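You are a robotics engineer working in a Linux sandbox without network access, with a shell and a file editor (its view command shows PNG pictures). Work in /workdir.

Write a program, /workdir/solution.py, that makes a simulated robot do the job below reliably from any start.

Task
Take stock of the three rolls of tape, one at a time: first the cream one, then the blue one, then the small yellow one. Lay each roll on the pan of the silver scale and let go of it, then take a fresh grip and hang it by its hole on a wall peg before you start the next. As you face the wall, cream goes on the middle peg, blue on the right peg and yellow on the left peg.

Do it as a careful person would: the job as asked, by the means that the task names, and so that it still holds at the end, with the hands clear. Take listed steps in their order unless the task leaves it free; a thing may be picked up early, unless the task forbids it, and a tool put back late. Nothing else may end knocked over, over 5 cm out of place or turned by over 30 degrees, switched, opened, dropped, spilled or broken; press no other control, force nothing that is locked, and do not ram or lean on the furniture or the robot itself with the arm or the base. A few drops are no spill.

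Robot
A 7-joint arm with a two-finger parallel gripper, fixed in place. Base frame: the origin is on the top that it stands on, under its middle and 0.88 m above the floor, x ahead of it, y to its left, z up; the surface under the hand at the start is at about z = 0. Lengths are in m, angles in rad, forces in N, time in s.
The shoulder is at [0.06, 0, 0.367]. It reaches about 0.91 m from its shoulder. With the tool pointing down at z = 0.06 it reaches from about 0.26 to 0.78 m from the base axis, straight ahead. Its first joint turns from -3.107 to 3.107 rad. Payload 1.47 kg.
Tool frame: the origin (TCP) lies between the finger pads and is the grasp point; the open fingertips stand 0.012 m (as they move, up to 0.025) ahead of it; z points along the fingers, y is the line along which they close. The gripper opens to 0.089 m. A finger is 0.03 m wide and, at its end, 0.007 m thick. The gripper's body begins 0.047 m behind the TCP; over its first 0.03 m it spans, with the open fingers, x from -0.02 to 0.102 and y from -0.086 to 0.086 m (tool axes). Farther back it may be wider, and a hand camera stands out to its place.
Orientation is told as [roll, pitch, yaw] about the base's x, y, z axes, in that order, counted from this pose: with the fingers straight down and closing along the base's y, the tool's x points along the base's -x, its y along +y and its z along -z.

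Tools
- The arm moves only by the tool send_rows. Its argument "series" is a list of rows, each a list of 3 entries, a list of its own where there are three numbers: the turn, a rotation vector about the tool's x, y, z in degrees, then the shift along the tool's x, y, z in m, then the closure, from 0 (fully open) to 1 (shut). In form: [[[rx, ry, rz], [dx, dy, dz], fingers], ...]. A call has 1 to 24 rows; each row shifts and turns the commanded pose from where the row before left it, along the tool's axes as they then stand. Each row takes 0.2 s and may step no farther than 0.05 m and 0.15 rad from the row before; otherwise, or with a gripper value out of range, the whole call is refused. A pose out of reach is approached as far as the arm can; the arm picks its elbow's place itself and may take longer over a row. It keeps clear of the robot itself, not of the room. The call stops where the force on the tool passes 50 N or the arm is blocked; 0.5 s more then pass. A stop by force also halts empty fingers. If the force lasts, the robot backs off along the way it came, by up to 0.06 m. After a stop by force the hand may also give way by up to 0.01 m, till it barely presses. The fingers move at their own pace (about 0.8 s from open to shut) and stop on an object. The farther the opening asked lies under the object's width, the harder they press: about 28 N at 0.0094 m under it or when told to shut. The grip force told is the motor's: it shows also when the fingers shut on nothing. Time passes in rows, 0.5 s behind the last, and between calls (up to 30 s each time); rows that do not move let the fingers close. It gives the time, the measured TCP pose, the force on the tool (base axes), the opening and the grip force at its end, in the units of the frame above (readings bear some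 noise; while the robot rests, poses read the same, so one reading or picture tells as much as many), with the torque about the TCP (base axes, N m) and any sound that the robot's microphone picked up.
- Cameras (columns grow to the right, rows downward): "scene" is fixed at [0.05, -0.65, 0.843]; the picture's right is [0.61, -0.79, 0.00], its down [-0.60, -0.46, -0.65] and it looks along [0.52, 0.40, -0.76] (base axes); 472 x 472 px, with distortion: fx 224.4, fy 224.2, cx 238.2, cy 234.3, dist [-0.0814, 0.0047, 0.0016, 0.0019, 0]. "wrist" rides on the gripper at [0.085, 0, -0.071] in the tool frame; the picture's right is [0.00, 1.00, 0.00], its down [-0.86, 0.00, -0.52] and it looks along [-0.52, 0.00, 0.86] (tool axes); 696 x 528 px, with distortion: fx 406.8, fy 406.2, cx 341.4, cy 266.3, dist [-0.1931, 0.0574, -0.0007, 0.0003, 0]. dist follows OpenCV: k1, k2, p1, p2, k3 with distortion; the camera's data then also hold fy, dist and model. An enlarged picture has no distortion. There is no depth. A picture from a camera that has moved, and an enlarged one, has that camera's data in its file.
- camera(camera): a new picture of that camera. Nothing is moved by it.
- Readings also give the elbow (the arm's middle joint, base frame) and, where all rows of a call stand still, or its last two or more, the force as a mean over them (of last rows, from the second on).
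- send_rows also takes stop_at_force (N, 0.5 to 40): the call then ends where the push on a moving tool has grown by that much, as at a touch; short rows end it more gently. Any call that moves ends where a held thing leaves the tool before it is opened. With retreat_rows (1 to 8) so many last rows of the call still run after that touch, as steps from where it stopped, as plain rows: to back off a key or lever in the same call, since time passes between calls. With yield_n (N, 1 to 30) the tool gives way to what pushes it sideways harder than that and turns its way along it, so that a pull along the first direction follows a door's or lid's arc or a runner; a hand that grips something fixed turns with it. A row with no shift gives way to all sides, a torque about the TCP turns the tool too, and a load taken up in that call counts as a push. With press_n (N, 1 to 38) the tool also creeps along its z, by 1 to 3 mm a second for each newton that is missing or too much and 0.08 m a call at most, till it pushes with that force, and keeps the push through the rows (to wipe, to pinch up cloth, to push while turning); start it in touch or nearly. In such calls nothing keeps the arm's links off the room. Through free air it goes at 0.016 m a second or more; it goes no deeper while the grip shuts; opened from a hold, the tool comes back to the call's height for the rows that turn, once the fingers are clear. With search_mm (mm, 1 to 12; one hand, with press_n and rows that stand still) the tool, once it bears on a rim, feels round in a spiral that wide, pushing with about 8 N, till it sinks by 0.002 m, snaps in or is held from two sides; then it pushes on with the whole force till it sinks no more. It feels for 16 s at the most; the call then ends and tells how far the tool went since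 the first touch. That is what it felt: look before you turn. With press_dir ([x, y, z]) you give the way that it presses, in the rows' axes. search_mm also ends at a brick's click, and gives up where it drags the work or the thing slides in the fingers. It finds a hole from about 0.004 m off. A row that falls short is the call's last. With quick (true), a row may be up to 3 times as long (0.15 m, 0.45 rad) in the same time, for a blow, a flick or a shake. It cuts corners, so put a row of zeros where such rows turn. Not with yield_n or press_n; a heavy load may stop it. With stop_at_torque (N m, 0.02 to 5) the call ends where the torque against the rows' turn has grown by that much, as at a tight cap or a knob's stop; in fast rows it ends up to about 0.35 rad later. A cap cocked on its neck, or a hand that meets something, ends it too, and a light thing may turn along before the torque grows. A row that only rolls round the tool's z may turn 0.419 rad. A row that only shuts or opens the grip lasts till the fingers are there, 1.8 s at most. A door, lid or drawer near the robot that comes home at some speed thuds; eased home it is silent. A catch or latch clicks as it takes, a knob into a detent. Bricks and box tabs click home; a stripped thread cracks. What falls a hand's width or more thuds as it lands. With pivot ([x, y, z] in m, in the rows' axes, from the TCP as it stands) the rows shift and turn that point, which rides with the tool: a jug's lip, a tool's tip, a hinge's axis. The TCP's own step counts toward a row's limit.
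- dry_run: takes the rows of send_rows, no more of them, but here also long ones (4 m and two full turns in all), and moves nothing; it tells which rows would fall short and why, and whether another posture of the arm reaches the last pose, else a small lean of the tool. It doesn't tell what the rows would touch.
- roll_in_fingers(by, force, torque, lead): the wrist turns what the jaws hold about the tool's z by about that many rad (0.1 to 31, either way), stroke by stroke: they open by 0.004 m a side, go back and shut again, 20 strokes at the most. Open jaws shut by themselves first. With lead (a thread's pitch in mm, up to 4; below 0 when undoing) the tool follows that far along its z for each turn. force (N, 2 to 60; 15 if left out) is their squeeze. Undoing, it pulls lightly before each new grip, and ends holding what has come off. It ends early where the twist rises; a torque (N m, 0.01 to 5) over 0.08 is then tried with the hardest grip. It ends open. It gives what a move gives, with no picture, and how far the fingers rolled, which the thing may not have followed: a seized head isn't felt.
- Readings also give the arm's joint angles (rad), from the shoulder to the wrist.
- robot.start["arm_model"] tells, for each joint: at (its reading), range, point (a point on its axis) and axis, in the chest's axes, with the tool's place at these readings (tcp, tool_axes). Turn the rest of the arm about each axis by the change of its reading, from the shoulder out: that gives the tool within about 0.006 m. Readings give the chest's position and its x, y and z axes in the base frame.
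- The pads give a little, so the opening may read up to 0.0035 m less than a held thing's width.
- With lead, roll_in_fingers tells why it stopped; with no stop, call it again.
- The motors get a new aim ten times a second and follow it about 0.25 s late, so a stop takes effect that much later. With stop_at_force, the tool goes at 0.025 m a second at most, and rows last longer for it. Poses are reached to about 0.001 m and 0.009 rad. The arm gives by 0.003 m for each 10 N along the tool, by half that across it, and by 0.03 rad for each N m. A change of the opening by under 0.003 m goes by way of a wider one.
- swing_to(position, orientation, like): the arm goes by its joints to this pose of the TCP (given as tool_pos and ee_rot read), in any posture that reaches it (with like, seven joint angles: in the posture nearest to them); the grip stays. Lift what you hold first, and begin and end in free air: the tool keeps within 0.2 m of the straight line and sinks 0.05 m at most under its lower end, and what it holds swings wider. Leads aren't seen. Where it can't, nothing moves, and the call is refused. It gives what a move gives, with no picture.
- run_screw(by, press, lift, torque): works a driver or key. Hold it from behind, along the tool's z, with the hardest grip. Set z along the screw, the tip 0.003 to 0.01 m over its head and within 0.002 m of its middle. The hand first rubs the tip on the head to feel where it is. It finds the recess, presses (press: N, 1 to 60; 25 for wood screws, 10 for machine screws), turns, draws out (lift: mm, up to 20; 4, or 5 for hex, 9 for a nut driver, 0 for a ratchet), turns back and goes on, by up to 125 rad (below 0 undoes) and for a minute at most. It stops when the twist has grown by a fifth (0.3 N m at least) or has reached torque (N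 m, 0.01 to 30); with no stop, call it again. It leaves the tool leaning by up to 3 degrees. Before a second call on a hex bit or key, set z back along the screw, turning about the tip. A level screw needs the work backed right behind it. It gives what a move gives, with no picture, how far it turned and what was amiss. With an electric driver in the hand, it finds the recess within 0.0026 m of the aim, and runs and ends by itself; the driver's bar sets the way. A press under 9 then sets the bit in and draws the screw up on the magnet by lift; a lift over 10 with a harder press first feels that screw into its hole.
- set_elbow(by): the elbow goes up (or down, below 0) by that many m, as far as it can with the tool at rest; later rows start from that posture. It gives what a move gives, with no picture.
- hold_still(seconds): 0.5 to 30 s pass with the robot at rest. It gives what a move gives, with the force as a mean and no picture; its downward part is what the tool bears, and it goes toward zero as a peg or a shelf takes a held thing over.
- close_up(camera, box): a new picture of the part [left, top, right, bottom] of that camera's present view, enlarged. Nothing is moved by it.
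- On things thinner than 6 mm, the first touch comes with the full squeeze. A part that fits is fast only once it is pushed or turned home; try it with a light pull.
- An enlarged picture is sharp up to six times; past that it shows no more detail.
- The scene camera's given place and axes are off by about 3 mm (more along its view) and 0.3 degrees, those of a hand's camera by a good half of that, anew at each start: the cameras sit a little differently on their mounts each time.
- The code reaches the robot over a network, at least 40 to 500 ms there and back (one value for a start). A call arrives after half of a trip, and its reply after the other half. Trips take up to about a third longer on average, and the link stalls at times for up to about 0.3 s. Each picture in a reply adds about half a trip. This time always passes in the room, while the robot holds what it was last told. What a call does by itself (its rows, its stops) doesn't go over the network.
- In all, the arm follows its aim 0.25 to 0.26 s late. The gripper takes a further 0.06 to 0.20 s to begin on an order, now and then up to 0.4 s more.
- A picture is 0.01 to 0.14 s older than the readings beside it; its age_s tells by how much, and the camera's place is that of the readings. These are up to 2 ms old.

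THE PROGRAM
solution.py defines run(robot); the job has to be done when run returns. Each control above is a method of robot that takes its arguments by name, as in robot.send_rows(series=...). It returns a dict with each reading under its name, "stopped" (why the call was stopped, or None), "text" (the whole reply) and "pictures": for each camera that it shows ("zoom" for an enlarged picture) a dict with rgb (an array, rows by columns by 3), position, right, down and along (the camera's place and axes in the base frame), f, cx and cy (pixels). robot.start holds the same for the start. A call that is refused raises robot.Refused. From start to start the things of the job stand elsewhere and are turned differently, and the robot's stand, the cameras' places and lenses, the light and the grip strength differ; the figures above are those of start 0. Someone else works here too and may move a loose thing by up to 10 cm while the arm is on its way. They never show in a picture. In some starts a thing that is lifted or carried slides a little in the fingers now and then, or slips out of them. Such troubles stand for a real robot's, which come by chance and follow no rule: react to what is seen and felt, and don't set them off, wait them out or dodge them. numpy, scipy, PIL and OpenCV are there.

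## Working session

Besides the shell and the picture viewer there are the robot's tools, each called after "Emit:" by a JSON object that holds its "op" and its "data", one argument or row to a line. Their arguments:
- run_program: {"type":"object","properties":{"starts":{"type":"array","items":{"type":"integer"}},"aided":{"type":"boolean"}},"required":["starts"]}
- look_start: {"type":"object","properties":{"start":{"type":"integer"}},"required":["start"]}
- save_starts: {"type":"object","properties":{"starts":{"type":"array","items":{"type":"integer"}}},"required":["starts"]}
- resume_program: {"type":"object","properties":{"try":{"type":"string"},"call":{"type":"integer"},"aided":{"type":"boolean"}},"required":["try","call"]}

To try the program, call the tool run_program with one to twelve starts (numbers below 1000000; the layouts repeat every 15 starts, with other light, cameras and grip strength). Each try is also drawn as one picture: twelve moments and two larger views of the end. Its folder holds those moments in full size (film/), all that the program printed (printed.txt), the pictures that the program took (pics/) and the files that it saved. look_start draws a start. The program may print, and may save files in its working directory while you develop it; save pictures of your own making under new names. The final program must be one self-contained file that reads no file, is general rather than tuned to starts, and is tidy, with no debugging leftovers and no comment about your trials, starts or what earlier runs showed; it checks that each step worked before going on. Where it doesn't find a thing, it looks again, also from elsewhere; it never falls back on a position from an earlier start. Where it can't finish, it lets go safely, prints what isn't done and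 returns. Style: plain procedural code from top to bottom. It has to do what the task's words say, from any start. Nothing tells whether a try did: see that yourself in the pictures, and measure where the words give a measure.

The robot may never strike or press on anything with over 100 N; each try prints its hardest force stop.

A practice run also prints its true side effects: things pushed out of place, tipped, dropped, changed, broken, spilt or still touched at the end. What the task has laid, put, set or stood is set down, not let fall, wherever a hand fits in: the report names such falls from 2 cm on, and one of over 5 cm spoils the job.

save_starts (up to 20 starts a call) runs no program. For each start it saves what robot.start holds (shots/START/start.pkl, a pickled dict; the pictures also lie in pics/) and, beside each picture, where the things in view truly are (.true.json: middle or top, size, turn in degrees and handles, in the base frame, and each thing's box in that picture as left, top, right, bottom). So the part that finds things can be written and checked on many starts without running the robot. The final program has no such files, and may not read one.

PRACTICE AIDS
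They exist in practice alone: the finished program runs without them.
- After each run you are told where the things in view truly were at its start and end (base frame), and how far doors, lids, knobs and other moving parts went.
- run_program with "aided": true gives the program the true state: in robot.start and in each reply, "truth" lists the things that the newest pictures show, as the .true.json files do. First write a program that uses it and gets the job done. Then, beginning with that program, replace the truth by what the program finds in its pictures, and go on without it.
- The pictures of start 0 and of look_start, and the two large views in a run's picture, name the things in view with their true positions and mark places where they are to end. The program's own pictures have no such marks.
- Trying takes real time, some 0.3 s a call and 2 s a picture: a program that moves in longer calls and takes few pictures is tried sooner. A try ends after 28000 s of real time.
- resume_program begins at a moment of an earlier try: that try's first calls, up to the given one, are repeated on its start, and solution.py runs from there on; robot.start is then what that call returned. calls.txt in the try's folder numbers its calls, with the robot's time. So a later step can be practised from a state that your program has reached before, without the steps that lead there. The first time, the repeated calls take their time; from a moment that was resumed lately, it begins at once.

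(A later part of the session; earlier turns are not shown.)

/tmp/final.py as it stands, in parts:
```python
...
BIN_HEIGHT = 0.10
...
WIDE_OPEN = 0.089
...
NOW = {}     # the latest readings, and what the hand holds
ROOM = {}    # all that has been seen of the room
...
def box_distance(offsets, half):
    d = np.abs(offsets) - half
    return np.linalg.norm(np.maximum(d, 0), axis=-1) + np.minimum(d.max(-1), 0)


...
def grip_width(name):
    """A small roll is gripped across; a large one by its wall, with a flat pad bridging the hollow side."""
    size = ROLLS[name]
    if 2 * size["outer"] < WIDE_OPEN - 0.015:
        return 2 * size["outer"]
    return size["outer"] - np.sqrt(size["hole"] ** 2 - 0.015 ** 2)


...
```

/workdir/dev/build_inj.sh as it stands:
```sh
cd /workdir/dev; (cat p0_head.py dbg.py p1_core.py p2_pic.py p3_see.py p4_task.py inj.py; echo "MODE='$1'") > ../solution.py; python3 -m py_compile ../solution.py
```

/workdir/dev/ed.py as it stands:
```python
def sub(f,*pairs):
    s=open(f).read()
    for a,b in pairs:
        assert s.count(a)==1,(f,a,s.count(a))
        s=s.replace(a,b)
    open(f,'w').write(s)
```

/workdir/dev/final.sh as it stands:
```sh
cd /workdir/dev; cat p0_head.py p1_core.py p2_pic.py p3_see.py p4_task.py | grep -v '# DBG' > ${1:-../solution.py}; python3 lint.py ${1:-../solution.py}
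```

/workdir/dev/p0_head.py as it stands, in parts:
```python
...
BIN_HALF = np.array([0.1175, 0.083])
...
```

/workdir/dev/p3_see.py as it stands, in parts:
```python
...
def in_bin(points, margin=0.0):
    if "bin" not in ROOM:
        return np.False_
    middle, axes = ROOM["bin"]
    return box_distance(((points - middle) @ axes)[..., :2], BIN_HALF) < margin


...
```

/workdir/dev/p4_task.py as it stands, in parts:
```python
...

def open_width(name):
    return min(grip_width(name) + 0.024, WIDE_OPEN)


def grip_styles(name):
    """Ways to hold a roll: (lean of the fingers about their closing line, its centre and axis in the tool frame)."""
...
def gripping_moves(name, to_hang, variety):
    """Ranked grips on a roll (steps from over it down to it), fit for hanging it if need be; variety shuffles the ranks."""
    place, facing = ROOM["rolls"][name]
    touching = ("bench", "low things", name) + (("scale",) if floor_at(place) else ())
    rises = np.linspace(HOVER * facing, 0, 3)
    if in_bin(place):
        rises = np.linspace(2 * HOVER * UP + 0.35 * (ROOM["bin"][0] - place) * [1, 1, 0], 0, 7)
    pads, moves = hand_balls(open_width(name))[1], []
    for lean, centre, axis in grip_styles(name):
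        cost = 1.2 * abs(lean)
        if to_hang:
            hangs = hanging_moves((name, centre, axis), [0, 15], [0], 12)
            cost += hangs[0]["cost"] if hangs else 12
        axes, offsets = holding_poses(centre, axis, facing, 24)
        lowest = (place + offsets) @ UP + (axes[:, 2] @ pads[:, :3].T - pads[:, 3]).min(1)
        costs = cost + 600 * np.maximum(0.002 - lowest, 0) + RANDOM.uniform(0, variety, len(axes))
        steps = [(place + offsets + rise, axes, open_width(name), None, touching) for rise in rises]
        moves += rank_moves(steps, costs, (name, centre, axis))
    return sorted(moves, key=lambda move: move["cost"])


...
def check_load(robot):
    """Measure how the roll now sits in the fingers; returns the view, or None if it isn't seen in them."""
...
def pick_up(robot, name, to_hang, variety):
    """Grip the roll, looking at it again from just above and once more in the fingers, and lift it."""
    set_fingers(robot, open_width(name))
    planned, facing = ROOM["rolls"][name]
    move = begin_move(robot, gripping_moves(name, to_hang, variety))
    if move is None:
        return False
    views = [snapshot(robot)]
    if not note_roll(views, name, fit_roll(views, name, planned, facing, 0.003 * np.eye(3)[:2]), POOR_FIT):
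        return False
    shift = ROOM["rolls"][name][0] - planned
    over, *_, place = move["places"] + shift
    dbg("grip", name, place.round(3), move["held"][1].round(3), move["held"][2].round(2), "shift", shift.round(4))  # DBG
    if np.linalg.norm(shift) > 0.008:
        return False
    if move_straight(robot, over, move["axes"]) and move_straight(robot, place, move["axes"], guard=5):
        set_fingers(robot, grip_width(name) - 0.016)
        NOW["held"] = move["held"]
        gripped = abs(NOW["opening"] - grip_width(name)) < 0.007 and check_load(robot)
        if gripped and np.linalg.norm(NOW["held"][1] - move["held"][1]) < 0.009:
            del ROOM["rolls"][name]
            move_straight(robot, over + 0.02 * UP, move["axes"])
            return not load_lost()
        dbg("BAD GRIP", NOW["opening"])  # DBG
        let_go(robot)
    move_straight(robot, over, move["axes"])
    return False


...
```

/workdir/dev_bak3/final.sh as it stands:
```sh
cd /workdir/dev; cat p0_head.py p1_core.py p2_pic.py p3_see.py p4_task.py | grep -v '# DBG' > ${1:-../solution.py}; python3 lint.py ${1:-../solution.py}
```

```bash
cd /workdir/dev; cp -r /workdir/dev /workdir/dev_bak4; cat > /tmp/e.py <<'E'
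from ed import sub
sub('p4_task.py',
('''def open_width(name):
    return min(grip_width(name) + 0.024, WIDE_OPEN)
''','''def open_width(name):
    """The opening for taking or leaving the roll; a bin has no room for a wide one."""
    cramped = name in ROOM["rolls"] and in_bin(ROOM["rolls"][name][0])
    return min(grip_width(name) + 0.024, 0.073 if cramped else WIDE_OPEN)
'''),
('''        gripped = abs(NOW["opening"] - grip_width(name)) < 0.007 and check_load(robot)
''','''        gripped = abs(NOW["opening"] - grip_width(name)) < 0.007 and (check_load(robot) or in_bin(place))
'''),
('''    """Grip the roll, looking at it again from just above and once more in the fingers, and lift it."""
''','''    """Look at the roll again from just above, grip it, see it in the fingers (a bin may hide it) and lift it."""
'''))
sub('p3_see.py',
('''    return box_distance(((points - middle) @ axes)[..., :2], BIN_HALF) < margin
''','''    return box_distance((points - middle) @ axes, np.r_[BIN_HALF, BIN_HEIGHT]) < margin
'''))
E
cp /tmp/e.py e_.py; python3 e_.py; rm e_.py; sh final.sh /tmp/final.py; sh build_inj.sh bin
```

```text
long 1204 124 """Ranked grips on a roll (steps from over it down to it), fit for han
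unused top: []
1481 lines
```

```bash
cd /workdir/dev; cat > e_.py <<'E'
from ed import sub
sub('p4_task.py',
('''"""Ranked grips on a roll (steps from over it down to it), fit for hanging it if need be; variety shuffles the ranks."""''',
'''"""Ranked grips on a roll (steps from over it down to it), fit to hang it if need be; variety shuffles them."""'''))
E
python3 e_.py; rm e_.py; sh final.sh /tmp/final.py; sh build_inj.sh bin
```

```text
unused top: []
1481 lines
```

Emit:
{"op": "run_program", "data": {
  "starts": [41,47,50,45],
  "aided": true
}}

```text
start 41: the program ran to its end; ended at 503 s after 337 calls; force stops 0; side effects: none; picture: runs/018_start41/film.png
truly, at the start (base frame, m): masking tape middle [0.453, -0.194, 0.013], turned 171.0 degrees; parts scale pan top [0.248, -0.193, 0.018], turned -90.0 degrees; middle wall peg top [0.2, -0.53, 0.443], turned 180.0 degrees; masking tape middle [0.014, -0.21, 0.013], turned 35.0 degrees; right wall peg top [0.0, -0.53, 0.443], turned 180.0 degrees; insulating tape middle [0.485, -0.051, 0.01], turned -128.0 degrees; left wall peg top [0.4, -0.53, 0.443], turned 180.0 degrees
truly, at the end (base frame, m): masking tape middle [0.199, -0.53, 0.405], turned -12.0 degrees; parts scale pan top [0.248, -0.193, 0.018], turned -90.0 degrees; middle wall peg top [0.2, -0.53, 0.443], turned 180.0 degrees; masking tape middle [0.0, -0.517, 0.406], turned 16.0 degrees; right wall peg top [0.0, -0.53, 0.443], turned 180.0 degrees; insulating tape middle [0.399, -0.518, 0.427], turned 6.0 degrees; left wall peg top [0.4, -0.53, 0.443], turned 180.0 degrees
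truly, parts that move: right side bench drawer slides from 0 (shut) to 465 (open) mm: 0 at the start, 0 to 0 on the way, 0 at the end; parts scale tare button slides from 0 (shut) to 2 (open) mm: -0 at the start, -0 to -0 on the way, -0 at the end; spray bottle trigger turns from 0 (shut) to 20 (open) degrees: -0 at the start, -0 to -0 on the way, -0 at the end

start 47: the program ran to its end; ended at 525 s after 303 calls; force stops 0; side effects: none; picture: runs/018_start47/film.png
truly, at the start (base frame, m): masking tape middle [0.448, -0.23, 0.013], turned 171.0 degrees; parts scale pan top [0.248, -0.213, 0.018], turned -90.0 degrees; middle wall peg top [0.2, -0.53, 0.443], turned -180.0 degrees; masking tape middle [0.104, -0.443, 0.013], turned 36.0 degrees; right wall peg top [0.0, -0.53, 0.443], turned -180.0 degrees; insulating tape middle [0.6, -0.217, 0.01], turned 53.0 degrees; left wall peg top [0.4, -0.53, 0.443], turned -180.0 degrees
truly, at the end (base frame, m): masking tape middle [0.199, -0.527, 0.405], turned 0.0 degrees; parts scale pan top [0.248, -0.213, 0.018], turned -90.0 degrees; middle wall peg top [0.2, -0.53, 0.443], turned -180.0 degrees; masking tape middle [0.0, -0.528, 0.405], turned 176.0 degrees; right wall peg top [0.0, -0.53, 0.443], turned -180.0 degrees; insulating tape middle [0.4, -0.534, 0.426], turned -173.0 degrees; left wall peg top [0.4, -0.53, 0.443], turned -180.0 degrees
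truly, parts that move: parts scale tare button slides from 0 (shut) to 2 (open) mm: -0 at the start, -0 to -0 on the way, -0 at the end; right side bench drawer slides from 0 (shut) to 465 (open) mm: 0 at the start, 0 to 0 on the way, 0 at the end

start 50: the program ran to its end; ended at 374 s after 261 calls; force stops 0; side effects: none; picture: runs/018_start50/film.png
truly, at the start (base frame, m): masking tape middle [0.379, 0.2, 0.013], turned 90.0 degrees; parts scale pan top [0.541, 0.16, 0.018], turned 90.0 degrees; middle wall peg top [0.45, 0.53, 0.443], turned 0.0 degrees; masking tape middle [0.686, 0.36, 0.013], turned 161.0 degrees; right wall peg top [0.65, 0.53, 0.443], turned 0.0 degrees; insulating tape middle [0.231, 0.248, 0.01], turned 86.0 degrees; left wall peg top [0.25, 0.53, 0.443], turned 0.0 degrees
truly, at the end (base frame, m): masking tape middle [0.45, 0.517, 0.405], turned 173.0 degrees; parts scale pan top [0.541, 0.16, 0.018], turned 90.0 degrees; middle wall peg top [0.45, 0.53, 0.443], turned 0.0 degrees; masking tape middle [0.65, 0.516, 0.406], turned -180.0 degrees; right wall peg top [0.65, 0.53, 0.443], turned 0.0 degrees; insulating tape middle [0.25, 0.516, 0.426], turned -83.0 degrees; left wall peg top [0.25, 0.53, 0.443], turned 0.0 degrees; red reject bin middle [0.459, 0.415, 0.05], turned 0.0 degrees; green pass bin middle [0.259, 0.415, 0.05], turned 0.0 degrees
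truly, parts that move: right side bench drawer slides from 0 (shut) to 465 (open) mm: 0 at the start, 0 to 0 on the way, 0 at the end; parts scale tare button slides from 0 (shut) to 2 (open) mm: -0 at the start, -0 to -0 on the way, -0 at the end

start 45: the program ran to its end; ended at 433 s after 290 calls; force stops 0; side effects: none; picture: runs/018_start45/film.png
truly, at the start (base frame, m): masking tape middle [0.188, -0.259, 0.013], turned 6.0 degrees; parts scale pan top [0.16, -0.443, 0.018], turned 0.0 degrees; middle wall peg top [0.53, -0.45, 0.443], turned -90.0 degrees; masking tape middle [0.128, -0.744, 0.013], turned -142.0 degrees; right wall peg top [0.53, -0.65, 0.443], turned -90.0 degrees; insulating tape middle [0.019, -0.202, 0.01], turned 47.0 degrees; left wall peg top [0.53, -0.25, 0.443], turned -90.0 degrees
truly, at the end (base frame, m): masking tape middle [0.514, -0.45, 0.406], turned -89.0 degrees; parts scale pan top [0.16, -0.443, 0.018], turned 0.0 degrees; middle wall peg top [0.53, -0.45, 0.443], turned -90.0 degrees; masking tape middle [0.527, -0.65, 0.405], turned -98.0 degrees; right wall peg top [0.53, -0.65, 0.443], turned -90.0 degrees; insulating tape middle [0.517, -0.25, 0.427], turned -88.0 degrees; left wall peg top [0.53, -0.25, 0.443], turned -90.0 degrees
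truly, parts that move: parts scale tare button slides from 0 (shut) to 2 (open) mm: -0 at the start, -0 to -0 on the way, -0 at the end
```

```bash
cd /workdir/dev; sh final.sh; grep -n -i 'dbg\|truth\|pickle\|open(' ../solution.py | head; python3 -m py_compile ../solution.py && echo ok
```

```text
unused top: []
1481 lines
ok
```

Emit:
{"op": "run_program", "data": {
  "starts": [122,123,124,125,126,127,128,129,130,131,132,133]
}}

```text
start 122: the program ran to its end; ended at 388 s after 203 calls; force stops 0; side effects: none; picture: runs/019_start122/film.png
truly, at the start (base frame, m): masking tape middle [0.448, -0.23, 0.013], turned 171.0 degrees; parts scale pan top [0.248, -0.213, 0.018], turned -90.0 degrees; middle wall peg top [0.2, -0.53, 0.443], turned 180.0 degrees; masking tape middle [0.104, -0.443, 0.013], turned 36.0 degrees; right wall peg top [0.0, -0.53, 0.443], turned 180.0 degrees; insulating tape middle [0.6, -0.217, 0.01], turned 53.0 degrees; left wall peg top [0.4, -0.53, 0.443], turned 180.0 degrees
truly, at the end (base frame, m): masking tape middle [0.2, -0.514, 0.405], turned -1.0 degrees; parts scale pan top [0.248, -0.213, 0.018], turned -90.0 degrees; middle wall peg top [0.2, -0.53, 0.443], turned 180.0 degrees; masking tape middle [0.0, -0.529, 0.406], turned 178.0 degrees; right wall peg top [0.0, -0.53, 0.443], turned 180.0 degrees; insulating tape middle [0.4, -0.516, 0.427], turned 178.0 degrees; left wall peg top [0.4, -0.53, 0.443], turned 180.0 degrees; red reject bin middle [0.33, -0.468, 0.05], turned 180.0 degrees
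truly, parts that move: right side bench drawer slides from 0 (shut) to 465 (open) mm: 0 at the start, 0 to 0 on the way, 0 at the end; parts scale tare button slides from 0 (shut) to 2 (open) mm: -0 at the start, -0 to -0 on the way, -0 at the end; spray bottle trigger turns from 0 (shut) to 20 (open) degrees: -0 at the start, -0 to -0 on the way, -0 at the end

start 123: the program ran to its end; ended at 400 s after 204 calls; force stops 0; side effects: none; picture: runs/019_start123/film.png
truly, at the start (base frame, m): masking tape middle [0.516, -0.081, 0.013], turned -155.0 degrees; parts scale pan top [0.298, -0.086, 0.018], turned -90.0 degrees; middle wall peg top [0.25, -0.53, 0.443], turned 180.0 degrees; masking tape middle [0.057, -0.26, 0.013], turned -95.0 degrees; right wall peg top [0.05, -0.53, 0.443], turned 180.0 degrees; insulating tape middle [0.57, 0.049, 0.01], turned 170.0 degrees; left wall peg top [0.45, -0.53, 0.443], turned 180.0 degrees
truly, at the end (base frame, m): masking tape middle [0.25, -0.53, 0.405], turned -10.0 degrees; parts scale pan top [0.298, -0.086, 0.018], turned -90.0 degrees; middle wall peg top [0.25, -0.53, 0.443], turned 180.0 degrees; masking tape middle [0.05, -0.514, 0.405], turned -14.0 degrees; right wall peg top [0.05, -0.53, 0.443], turned 180.0 degrees; insulating tape middle [0.451, -0.513, 0.426], turned 179.0 degrees; left wall peg top [0.45, -0.53, 0.443], turned 180.0 degrees
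truly, parts that move: spray bottle trigger turns from 0 (shut) to 20 (open) degrees: -0 at the start, -0 to -0 on the way, -0 at the end; right side bench drawer slides from 0 (shut) to 465 (open) mm: 0 at the start, 0 to 0 on the way, 0 at the end; parts scale tare button slides from 0 (shut) to 2 (open) mm: -0 at the start, -0 to -0 on the way, -0 at the end

start 124: the program ran to its end; ended at 278 s after 199 calls; force stops 0; side effects: none; picture: runs/019_start124/film.png
truly, at the start (base frame, m): masking tape middle [0.415, 0.132, 0.013], turned -45.0 degrees; parts scale pan top [0.272, 0.046, 0.018], turned -45.0 degrees; middle wall peg top [0.552, -0.198, 0.443], turned -135.0 degrees; masking tape middle [0.144, -0.205, 0.013], turned 3.0 degrees; right wall peg top [0.41, -0.339, 0.443], turned -135.0 degrees; insulating tape middle [0.345, 0.31, 0.01], turned 140.0 degrees; left wall peg top [0.693, -0.056, 0.443], turned -135.0 degrees
truly, at the end (base frame, m): masking tape middle [0.542, -0.188, 0.405], turned 43.0 degrees; parts scale pan top [0.272, 0.046, 0.018], turned -45.0 degrees; middle wall peg top [0.552, -0.198, 0.443], turned -135.0 degrees; masking tape middle [0.408, -0.337, 0.405], turned 34.0 degrees; right wall peg top [0.41, -0.339, 0.443], turned -135.0 degrees; insulating tape middle [0.692, -0.055, 0.426], turned 50.0 degrees; left wall peg top [0.693, -0.056, 0.443], turned -135.0 degrees
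truly, parts that move: parts scale tare button slides from 0 (shut) to 2 (open) mm: -0 at the start, -0 to -0 on the way, -0 at the end

start 125: the program ran to its end; ended at 363 s after 246 calls; force stops 0; side effects: none; picture: runs/019_start125/film.png
truly, at the start (base frame, m): masking tape middle [0.379, 0.2, 0.013], turned 90.0 degrees; parts scale pan top [0.541, 0.16, 0.018], turned 90.0 degrees; middle wall peg top [0.45, 0.53, 0.443], turned 0.0 degrees; masking tape middle [0.686, 0.36, 0.013], turned 161.0 degrees; right wall peg top [0.65, 0.53, 0.443], turned 0.0 degrees; insulating tape middle [0.231, 0.248, 0.01], turned 86.0 degrees; left wall peg top [0.25, 0.53, 0.443], turned 0.0 degrees
truly, at the end (base frame, m): masking tape middle [0.45, 0.516, 0.406], turned 176.0 degrees; parts scale pan top [0.541, 0.16, 0.018], turned 90.0 degrees; middle wall peg top [0.45, 0.53, 0.443], turned 0.0 degrees; masking tape middle [0.65, 0.53, 0.404], turned 112.0 degrees; right wall peg top [0.65, 0.53, 0.443], turned 0.0 degrees; insulating tape middle [0.25, 0.517, 0.426], turned 92.0 degrees; left wall peg top [0.25, 0.53, 0.443], turned 0.0 degrees; red reject bin middle [0.459, 0.415, 0.05], turned 0.0 degrees; green pass bin middle [0.259, 0.415, 0.05], turned 0.0 degrees
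truly, parts that move: right side bench drawer slides from 0 (shut) to 465 (open) mm: 0 at the start, 0 to 0 on the way, 0 at the end; parts scale tare button slides from 0 (shut) to 2 (open) mm: -0 at the start, -0 to -0 on the way, -0 at the end

start 126: the program ran to its end; ended at 341 s after 238 calls; force stops 0; side effects: none; picture: runs/019_start126/film.png
truly, at the start (base frame, m): masking tape middle [0.391, -0.2, 0.013], turned -90.0 degrees; parts scale pan top [0.229, -0.16, 0.018], turned -90.0 degrees; middle wall peg top [0.25, -0.53, 0.443], turned 180.0 degrees; masking tape middle [0.028, -0.363, 0.013], turned -75.0 degrees; right wall peg top [0.05, -0.53, 0.443], turned 180.0 degrees; insulating tape middle [0.618, -0.217, 0.01], turned -79.0 degrees; left wall peg top [0.45, -0.53, 0.443], turned 180.0 degrees
truly, at the end (base frame, m): masking tape middle [0.25, -0.517, 0.406], turned 161.0 degrees; parts scale pan top [0.229, -0.16, 0.018], turned -90.0 degrees; middle wall peg top [0.25, -0.53, 0.443], turned 180.0 degrees; masking tape middle [0.05, -0.524, 0.405], turned 180.0 degrees; insulating tape middle [0.45, -0.516, 0.426], turned -178.0 degrees; left wall peg top [0.45, -0.53, 0.443], turned 180.0 degrees; red reject bin middle [0.311, -0.415, 0.05], turned 180.0 degrees
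truly, parts that move: right side bench drawer slides from 0 (shut) to 465 (open) mm: 0 at the start, 0 to 0 on the way, 0 at the end; parts scale tare button slides from 0 (shut) to 2 (open) mm: -0 at the start, -0 to -0 on the way, -0 at the end; spray bottle trigger turns from 0 (shut) to 20 (open) degrees: -0 at the start, -0 to -0 on the way, -0 at the end

start 127: the program ran to its end; ended at 395 s after 219 calls; force stops 0; side effects: none; picture: runs/019_start127/film.png
truly, at the start (base frame, m): masking tape middle [0.46, -0.143, 0.013], turned -90.0 degrees; parts scale pan top [0.298, -0.103, 0.018], turned -90.0 degrees; middle wall peg top [0.25, -0.53, 0.443], turned 180.0 degrees; masking tape middle [0.042, -0.328, 0.013], turned 2.0 degrees; right wall peg top [0.05, -0.53, 0.443], turned 180.0 degrees; insulating tape middle [0.507, -0.018, 0.01], turned -152.0 degrees; left wall peg top [0.45, -0.53, 0.443], turned 180.0 degrees
truly, at the end (base frame, m): masking tape middle [0.25, -0.513, 0.405], turned 169.0 degrees; parts scale pan top [0.298, -0.103, 0.018], turned -90.0 degrees; middle wall peg top [0.25, -0.53, 0.443], turned 180.0 degrees; masking tape middle [0.049, -0.527, 0.405], turned 112.0 degrees; right wall peg top [0.05, -0.53, 0.443], turned 180.0 degrees; insulating tape middle [0.45, -0.527, 0.426], turned 168.0 degrees; left wall peg top [0.45, -0.53, 0.443], turned 180.0 degrees
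truly, parts that move: right side bench drawer slides from 0 (shut) to 465 (open) mm: 0 at the start, 0 to 0 on the way, 0 at the end; parts scale tare button slides from 0 (shut) to 2 (open) mm: -0 at the start, -0 to -0 on the way, -0 at the end

start 128: the program ran to its end; ended at 353 s after 253 calls; force stops 0; side effects: none; picture: runs/019_start128/film.png
truly, at the start (base frame, m): masking tape middle [0.531, 0.065, 0.013], turned 2.0 degrees; parts scale pan top [0.298, -0.016, 0.018], turned -90.0 degrees; middle wall peg top [0.25, -0.48, 0.443], turned 180.0 degrees; masking tape middle [0.221, -0.272, 0.013], turned 176.0 degrees; right wall peg top [0.05, -0.48, 0.443], turned 180.0 degrees; insulating tape middle [0.657, 0.018, 0.01], turned 98.0 degrees; left wall peg top [0.45, -0.48, 0.443], turned 180.0 degrees
truly, at the end (base frame, m): masking tape middle [0.249, -0.462, 0.405], turned 179.0 degrees; parts scale pan top [0.298, -0.016, 0.018], turned -90.0 degrees; middle wall peg top [0.25, -0.48, 0.443], turned 180.0 degrees; masking tape middle [0.05, -0.463, 0.406], turned -4.0 degrees; right wall peg top [0.05, -0.48, 0.443], turned 180.0 degrees; insulating tape middle [0.45, -0.467, 0.427], turned -177.0 degrees; left wall peg top [0.45, -0.48, 0.443], turned 180.0 degrees; red reject bin middle [0.38, -0.271, 0.05], turned 180.0 degrees
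truly, parts that move: right side bench drawer slides from 0 (shut) to 465 (open) mm: 0 at the start, 0 to 0 on the way, 0 at the end; parts scale tare button slides from 0 (shut) to 2 (open) mm: -0 at the start, -0 to -0 on the way, -0 at the end

start 129: the program ran to its end; ended at 365 s after 205 calls; force stops 0; side effects: none; picture: runs/019_start129/film.png
truly, at the start (base frame, m): masking tape middle [0.468, -0.034, 0.013], turned 95.0 degrees; parts scale pan top [0.298, -0.114, 0.018], turned -90.0 degrees; middle wall peg top [0.25, -0.53, 0.443], turned -180.0 degrees; masking tape middle [0.133, -0.349, 0.013], turned -122.0 degrees; right wall peg top [0.05, -0.53, 0.443], turned -180.0 degrees; insulating tape middle [0.59, -0.084, 0.01], turned -107.0 degrees; left wall peg top [0.45, -0.53, 0.443], turned -180.0 degrees
truly, at the end (base frame, m): masking tape middle [0.25, -0.512, 0.406], turned -13.0 degrees; parts scale pan top [0.298, -0.114, 0.018], turned -90.0 degrees; middle wall peg top [0.25, -0.53, 0.443], turned -180.0 degrees; masking tape middle [0.05, -0.512, 0.406], turned 170.0 degrees; right wall peg top [0.05, -0.53, 0.443], turned -180.0 degrees; insulating tape middle [0.45, -0.513, 0.427], turned -5.0 degrees; left wall peg top [0.45, -0.53, 0.443], turned -180.0 degrees
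truly, parts that move: right side bench drawer slides from 0 (shut) to 465 (open) mm: 0 at the start, 0 to 0 on the way, 0 at the end; parts scale tare button slides from 0 (shut) to 2 (open) mm: -0 at the start, -0 to -0 on the way, -0 at the end

start 130: the program ran to its end; ended at 384 s after 234 calls; force stops 0; side effects: none; picture: runs/019_start130/film.png
truly, at the start (base frame, m): masking tape middle [0.342, -0.108, 0.013], turned -57.0 degrees; parts scale pan top [0.46, -0.233, 0.018], turned 45.0 degrees; middle wall peg top [0.693, 0.056, 0.443], turned -45.0 degrees; masking tape middle [0.568, -0.46, 0.013], turned 8.0 degrees; right wall peg top [0.834, -0.085, 0.443], turned -45.0 degrees; insulating tape middle [0.183, -0.18, 0.01], turned -84.0 degrees; left wall peg top [0.552, 0.198, 0.443], turned -45.0 degrees
truly, at the end (base frame, m): masking tape middle [0.68, 0.043, 0.406], turned -46.0 degrees; parts scale pan top [0.46, -0.233, 0.018], turned 45.0 degrees; middle wall peg top [0.693, 0.056, 0.443], turned -45.0 degrees; masking tape middle [0.823, -0.098, 0.406], turned -43.0 degrees; right wall peg top [0.834, -0.085, 0.443], turned -45.0 degrees; insulating tape middle [0.545, 0.192, 0.426], turned -171.0 degrees; left wall peg top [0.552, 0.198, 0.443], turned -45.0 degrees; red reject bin middle [0.582, 0.005, 0.05], turned -45.0 degrees; green pass bin middle [0.441, 0.146, 0.05], turned -45.0 degrees
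truly, parts that move: spray bottle trigger turns from 0 (shut) to 20 (open) degrees: -0 at the start, -0 to -0 on the way, -0 at the end; parts scale tare button slides from 0 (shut) to 2 (open) mm: -0 at the start, -0 to -0 on the way, -0 at the end

start 131: the program ran to its end; ended at 310 s after 205 calls; force stops 0; side effects: none; picture: runs/019_start131/film.png
truly, at the start (base frame, m): masking tape middle [0.453, -0.194, 0.013], turned 171.0 degrees; parts scale pan top [0.248, -0.193, 0.018], turned -90.0 degrees; middle wall peg top [0.2, -0.53, 0.443], turned 180.0 degrees; right wall peg top [0.0, -0.53, 0.443], turned 180.0 degrees; insulating tape middle [0.485, -0.051, 0.01], turned -128.0 degrees; left wall peg top [0.4, -0.53, 0.443], turned 180.0 degrees
truly, at the end (base frame, m): masking tape middle [0.199, -0.53, 0.405], turned -12.0 degrees; parts scale pan top [0.248, -0.193, 0.018], turned -90.0 degrees; middle wall peg top [0.2, -0.53, 0.443], turned 180.0 degrees; masking tape middle [0.0, -0.527, 0.406], turned 179.0 degrees; right wall peg top [0.0, -0.53, 0.443], turned 180.0 degrees; insulating tape middle [0.4, -0.515, 0.426], turned 1.0 degrees; left wall peg top [0.4, -0.53, 0.443], turned 180.0 degrees; red reject bin middle [0.33, -0.448, 0.05], turned 180.0 degrees
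truly, parts that move: right side bench drawer slides from 0 (shut) to 465 (open) mm: 0 at the start, 0 to 0 on the way, 0 at the end; parts scale tare button slides from 0 (shut) to 2 (open) mm: -0 at the start, -0 to -0 on the way, -0 at the end

start 132: the program ran to its end; ended at 347 s after 201 calls; force stops 0; side effects: none; picture: runs/019_start132/film.png
truly, at the start (base frame, m): masking tape middle [0.46, -0.252, 0.013], turned -90.0 degrees; parts scale pan top [0.298, -0.212, 0.018], turned -90.0 degrees; middle wall peg top [0.25, -0.53, 0.443], turned 180.0 degrees; masking tape middle [0.135, -0.488, 0.013], turned 102.0 degrees; right wall peg top [0.05, -0.53, 0.443], turned 180.0 degrees; insulating tape middle [0.521, -0.104, 0.01], turned 37.0 degrees; left wall peg top [0.45, -0.53, 0.443], turned 180.0 degrees
truly, at the end (base frame, m): masking tape middle [0.25, -0.512, 0.405], turned -11.0 degrees; parts scale pan top [0.298, -0.212, 0.018], turned -90.0 degrees; middle wall peg top [0.25, -0.53, 0.443], turned 180.0 degrees; masking tape middle [0.05, -0.524, 0.406], turned -169.0 degrees; insulating tape middle [0.45, -0.514, 0.427], turned 9.0 degrees; left wall peg top [0.45, -0.53, 0.443], turned 180.0 degrees; red reject bin middle [0.38, -0.467, 0.05], turned 180.0 degrees
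truly, parts that move: parts scale tare button slides from 0 (shut) to 2 (open) mm: -0 at the start, -0 to -0 on the way, -0 at the end; right side bench drawer slides from 0 (shut) to 465 (open) mm: 0 at the start, 0 to 0 on the way, 0 at the end

start 133: the program ran to its end; ended at 312 s after 204 calls; force stops 0; side effects: none; picture: runs/019_start133/film.png
truly, at the start (base frame, m): masking tape middle [0.522, -0.015, 0.013], turned -96.0 degrees; parts scale pan top [0.298, 0.032, 0.018], turned -90.0 degrees; middle wall peg top [0.25, -0.53, 0.443], turned 180.0 degrees; masking tape middle [0.129, -0.181, 0.013], turned -20.0 degrees; right wall peg top [0.05, -0.53, 0.443], turned 180.0 degrees; insulating tape middle [0.694, 0.011, 0.01], turned 5.0 degrees; left wall peg top [0.45, -0.53, 0.443], turned 180.0 degrees
truly, at the end (base frame, m): masking tape middle [0.25, -0.527, 0.405], turned 179.0 degrees; parts scale pan top [0.298, 0.032, 0.018], turned -90.0 degrees; middle wall peg top [0.25, -0.53, 0.443], turned 180.0 degrees; masking tape middle [0.05, -0.529, 0.404], turned 1.0 degrees; right wall peg top [0.05, -0.53, 0.443], turned 180.0 degrees; insulating tape middle [0.45, -0.511, 0.426], turned 1.0 degrees; left wall peg top [0.45, -0.53, 0.443], turned 180.0 degrees
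truly, parts that move: spray bottle trigger turns from 0 (shut) to 20 (open) degrees: -0 at the start, -0 to -0 on the way, -0 at the end; right side bench drawer slides from 0 (shut) to 465 (open) mm: 0 at the start, 0 to 0 on the way, 0 at the end; parts scale tare button slides from 0 (shut) to 2 (open) mm: -0 at the start, -0 to -0 on the way, -0 at the end
```

```bash
cd /workdir; sh dev/final.sh /tmp/final.py; cmp /tmp/final.py solution.py && echo "solution.py is the clean build"; for d in runs/019_*; do echo "$d printed: [$(cat $d/printed.txt | head -c 300)] pics $(ls $d/pics/*.png | wc -l)"; done; ls runs/019_start125; sed -n '60,100p' runs/019_start125/calls.txt | cut -c1-200
```

```text
unused top: []
1481 lines
solution.py is the clean build
runs/019_start122 printed: [] pics 44
runs/019_start123 printed: [] pics 44
runs/019_start124 printed: [] pics 44
runs/019_start125 printed: [] pics 53
runs/019_start126 printed: [] pics 51
runs/019_start127 printed: [] pics 50
runs/019_start128 printed: [] pics 55
runs/019_start129 printed: [] pics 46
runs/019_start130 printed: [] pics 55
runs/019_start131 printed: [] pics 46
runs/019_start132 printed: [] pics 44
runs/019_start133 printed: [] pics 44
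calls.txt
film
film.png
pics
printed.txt
solution.py
60 84.7 s swing_to
61 84.8 s dry_run
62 84.9 s camera
63 85.9 s send_rows
64 89.3 s send_rows
65 90.5 s send_rows
66 90.6 s camera
67 92.7 s send_rows
68 94.7 s swing_to
69 96.0 s swing_to
70 97.3 s swing_to
71 98.8 s swing_to
72 99.0 s dry_run
73 99.1 s camera
74 100.1 s send_rows
75 103.0 s send_rows
76 104.9 s send_rows
77 106.7 s send_rows
78 109.2 s send_rows
79 110.4 s send_rows
80 115.0 s send_rows
81 115.1 s camera
82 116.8 s swing_to
83 118.2 s swing_to
84 118.3 s camera
85 119.8 s swing_to
86 121.8 s swing_to
87 122.0 s camera
88 123.7 s send_rows
89 125.8 s swing_to
90 127.4 s swing_to
91 127.5 s dry_run
92 127.6 s camera
93 128.6 s send_rows
94 132.0 s send_rows
95 133.4 s send_rows
96 133.6 s camera
97 135.7 s send_rows
98 138.4 s swing_to
99 140.2 s swing_to
100 140.3 s dry_run
```

View /workdir/runs/019_start128/film.png

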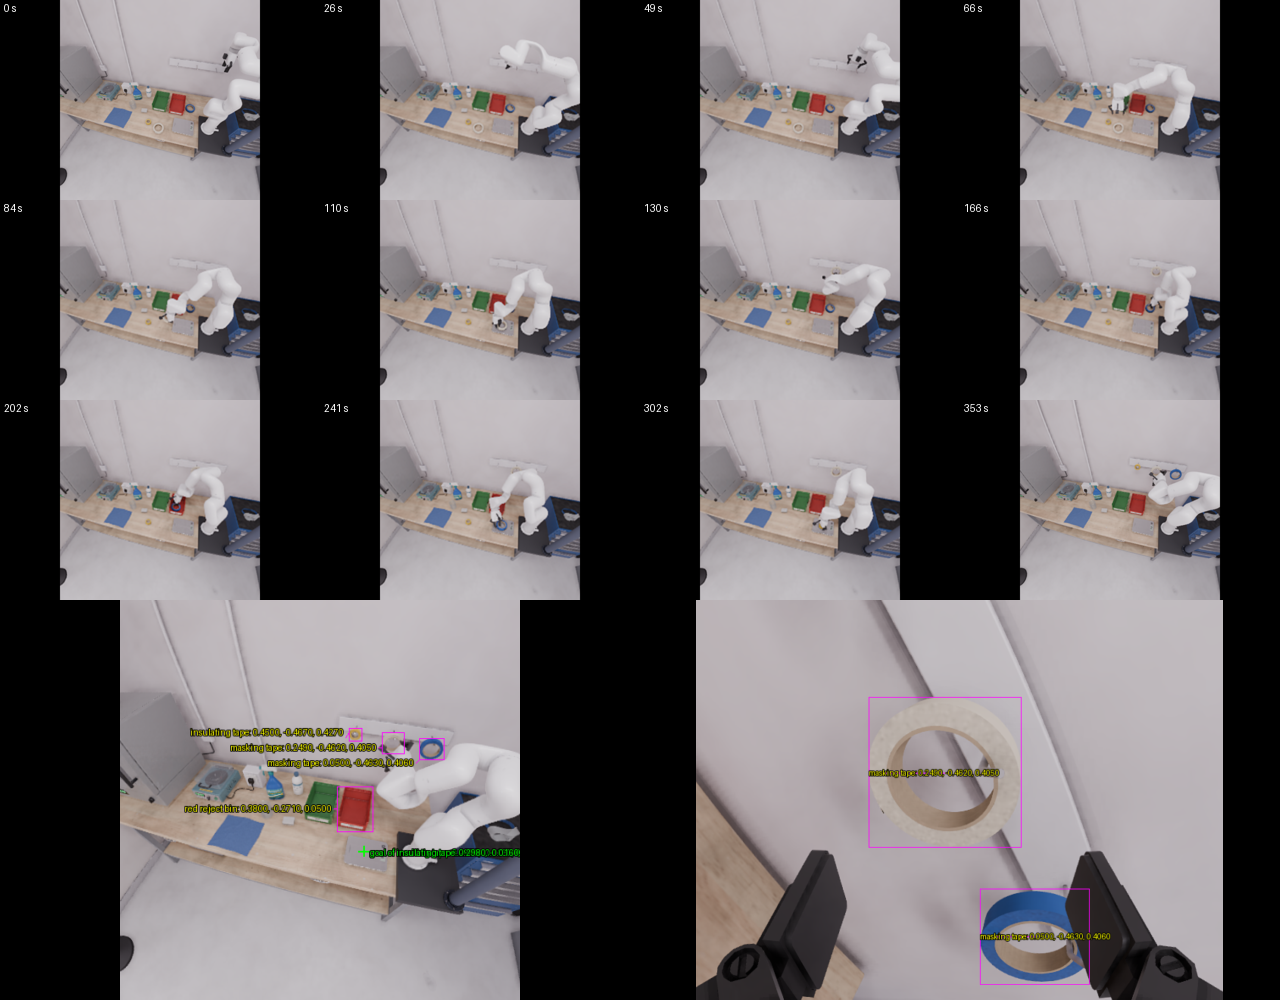

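```bash
cd /workdir; ls runs/019_start128/pics | head -6; cat > dev/weigh.py <<'E'
import sys,glob,cv2,numpy as np
rows=[]
for d in sorted(glob.glob('/workdir/runs/%s_*'%sys.argv[1])):
    calls=[l.split() for l in open(d+'/calls.txt') if l.strip() and l.split()[0].isdigit()]
    pics=sorted(glob.glob(d+'/pics/*wrist.png'))
    ncam=sum(c[3]=='camera' for c in calls); off=len(pics)-ncam
    n=0;sel=[]
    for i,c in enumerate(calls):
        if c[3]=='camera':
            if i>1 and calls[i-1][3]=='hold_still' and float(calls[i-1][1])-float(calls[i-2][1])>1.8: sel.append(n+off)
            n+=1
    print(d[-12:],len(pics),ncam,'weighings',sel,'holds',sum(c[3]=='hold_still' for c in calls),'dry runs',sum(c[3]=='dry_run' for c in calls))
    ims=[cv2.resize(cv2.imread(pics[k]),(208,158),interpolation=cv2.INTER_AREA) for k in sel[:3]]
    ims+=[np.zeros((158,208,3),np.uint8)]*(3-len(ims))
    im=np.hstack(ims);cv2.putText(im,d[-3:],(3,18),0,.6,(255,0,255),2);rows.append(np.pad(im,((2,2),(4,4),(0,0))))
rows+=[rows[0]*0]*(len(rows)%2)
cv2.imwrite('/tmp/a.png',np.vstack([np.hstack(rows[i:i+2]) for i in range(0,len(rows),2)]))
E
python3 dev/weigh.py 019
```

```text
000_scene.json
000_scene.png
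000_wrist.json
000_wrist.png
003_wrist.json
003_wrist.png
019_start122 43 42 weighings [15, 25, 35] holds 3 dry runs 12
019_start123 43 42 weighings [15, 25, 35] holds 3 dry runs 12
019_start124 43 42 weighings [15, 25, 35] holds 3 dry runs 12
019_start125 52 51 weighings [17, 27, 44] holds 3 dry runs 17
019_start126 50 49 weighings [15, 32, 42] holds 3 dry runs 14
019_start127 49 48 weighings [17, 29, 39] holds 3 dry runs 13
019_start128 54 53 weighings [15, 36, 46] holds 3 dry runs 16
019_start129 45 44 weighings [17, 27, 37] holds 3 dry runs 13
019_start130 54 53 weighings [15, 36, 46] holds 3 dry runs 15
019_start131 45 44 weighings [15, 25, 37] holds 3 dry runs 13
019_start132 43 42 weighings [15, 25, 35] holds 3 dry runs 12
019_start133 43 42 weighings [15, 25, 35] holds 3 dry runs 12
```

View /tmp/a.png

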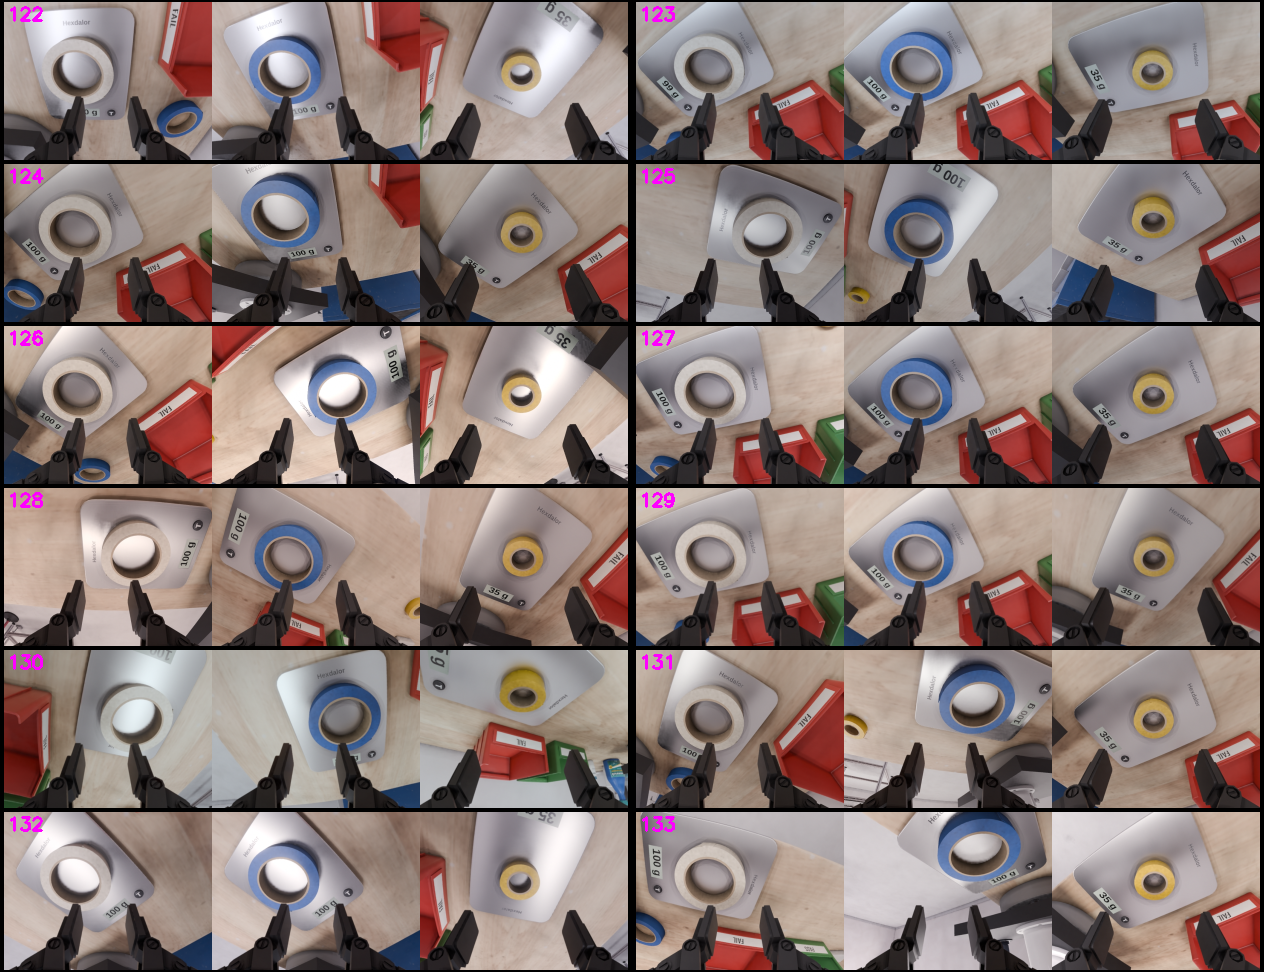

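```bash
cd /workdir; cat > dev/strip.py <<'E'
import sys,glob,cv2,numpy as np
ims=[]
for spec in sys.argv[2:]:
    run,r=spec.split(':');a,b=map(int,r.split('-'))
    pics=sorted(glob.glob('/workdir/runs/%s/pics/*wrist.png'%run))
    part=[]
    for k in range(a,b+1):
        im=cv2.resize(cv2.imread(pics[k]),(200,152),interpolation=cv2.INTER_AREA);cv2.putText(im,run[-3:]+' %d'%k,(3,16),0,.5,(255,0,255),2);part.append(im)
    part+=[part[0]*0]*(-len(part)%8);ims+=part
cv2.imwrite(sys.argv[1],np.vstack([np.hstack(ims[i:i+8]) for i in range(0,len(ims),8)]))
E
python3 dev/strip.py /tmp/a.png 019_start125:28-43 019_start126:20-31 019_start128:20-35; python3 dev/strip.py /tmp/b.png 019_start130:20-35 019_start127:10-17 019_start127:22-29 019_start129:10-17 019_start131:30-37 019_start125:10-17
```

```text
(no output)
```

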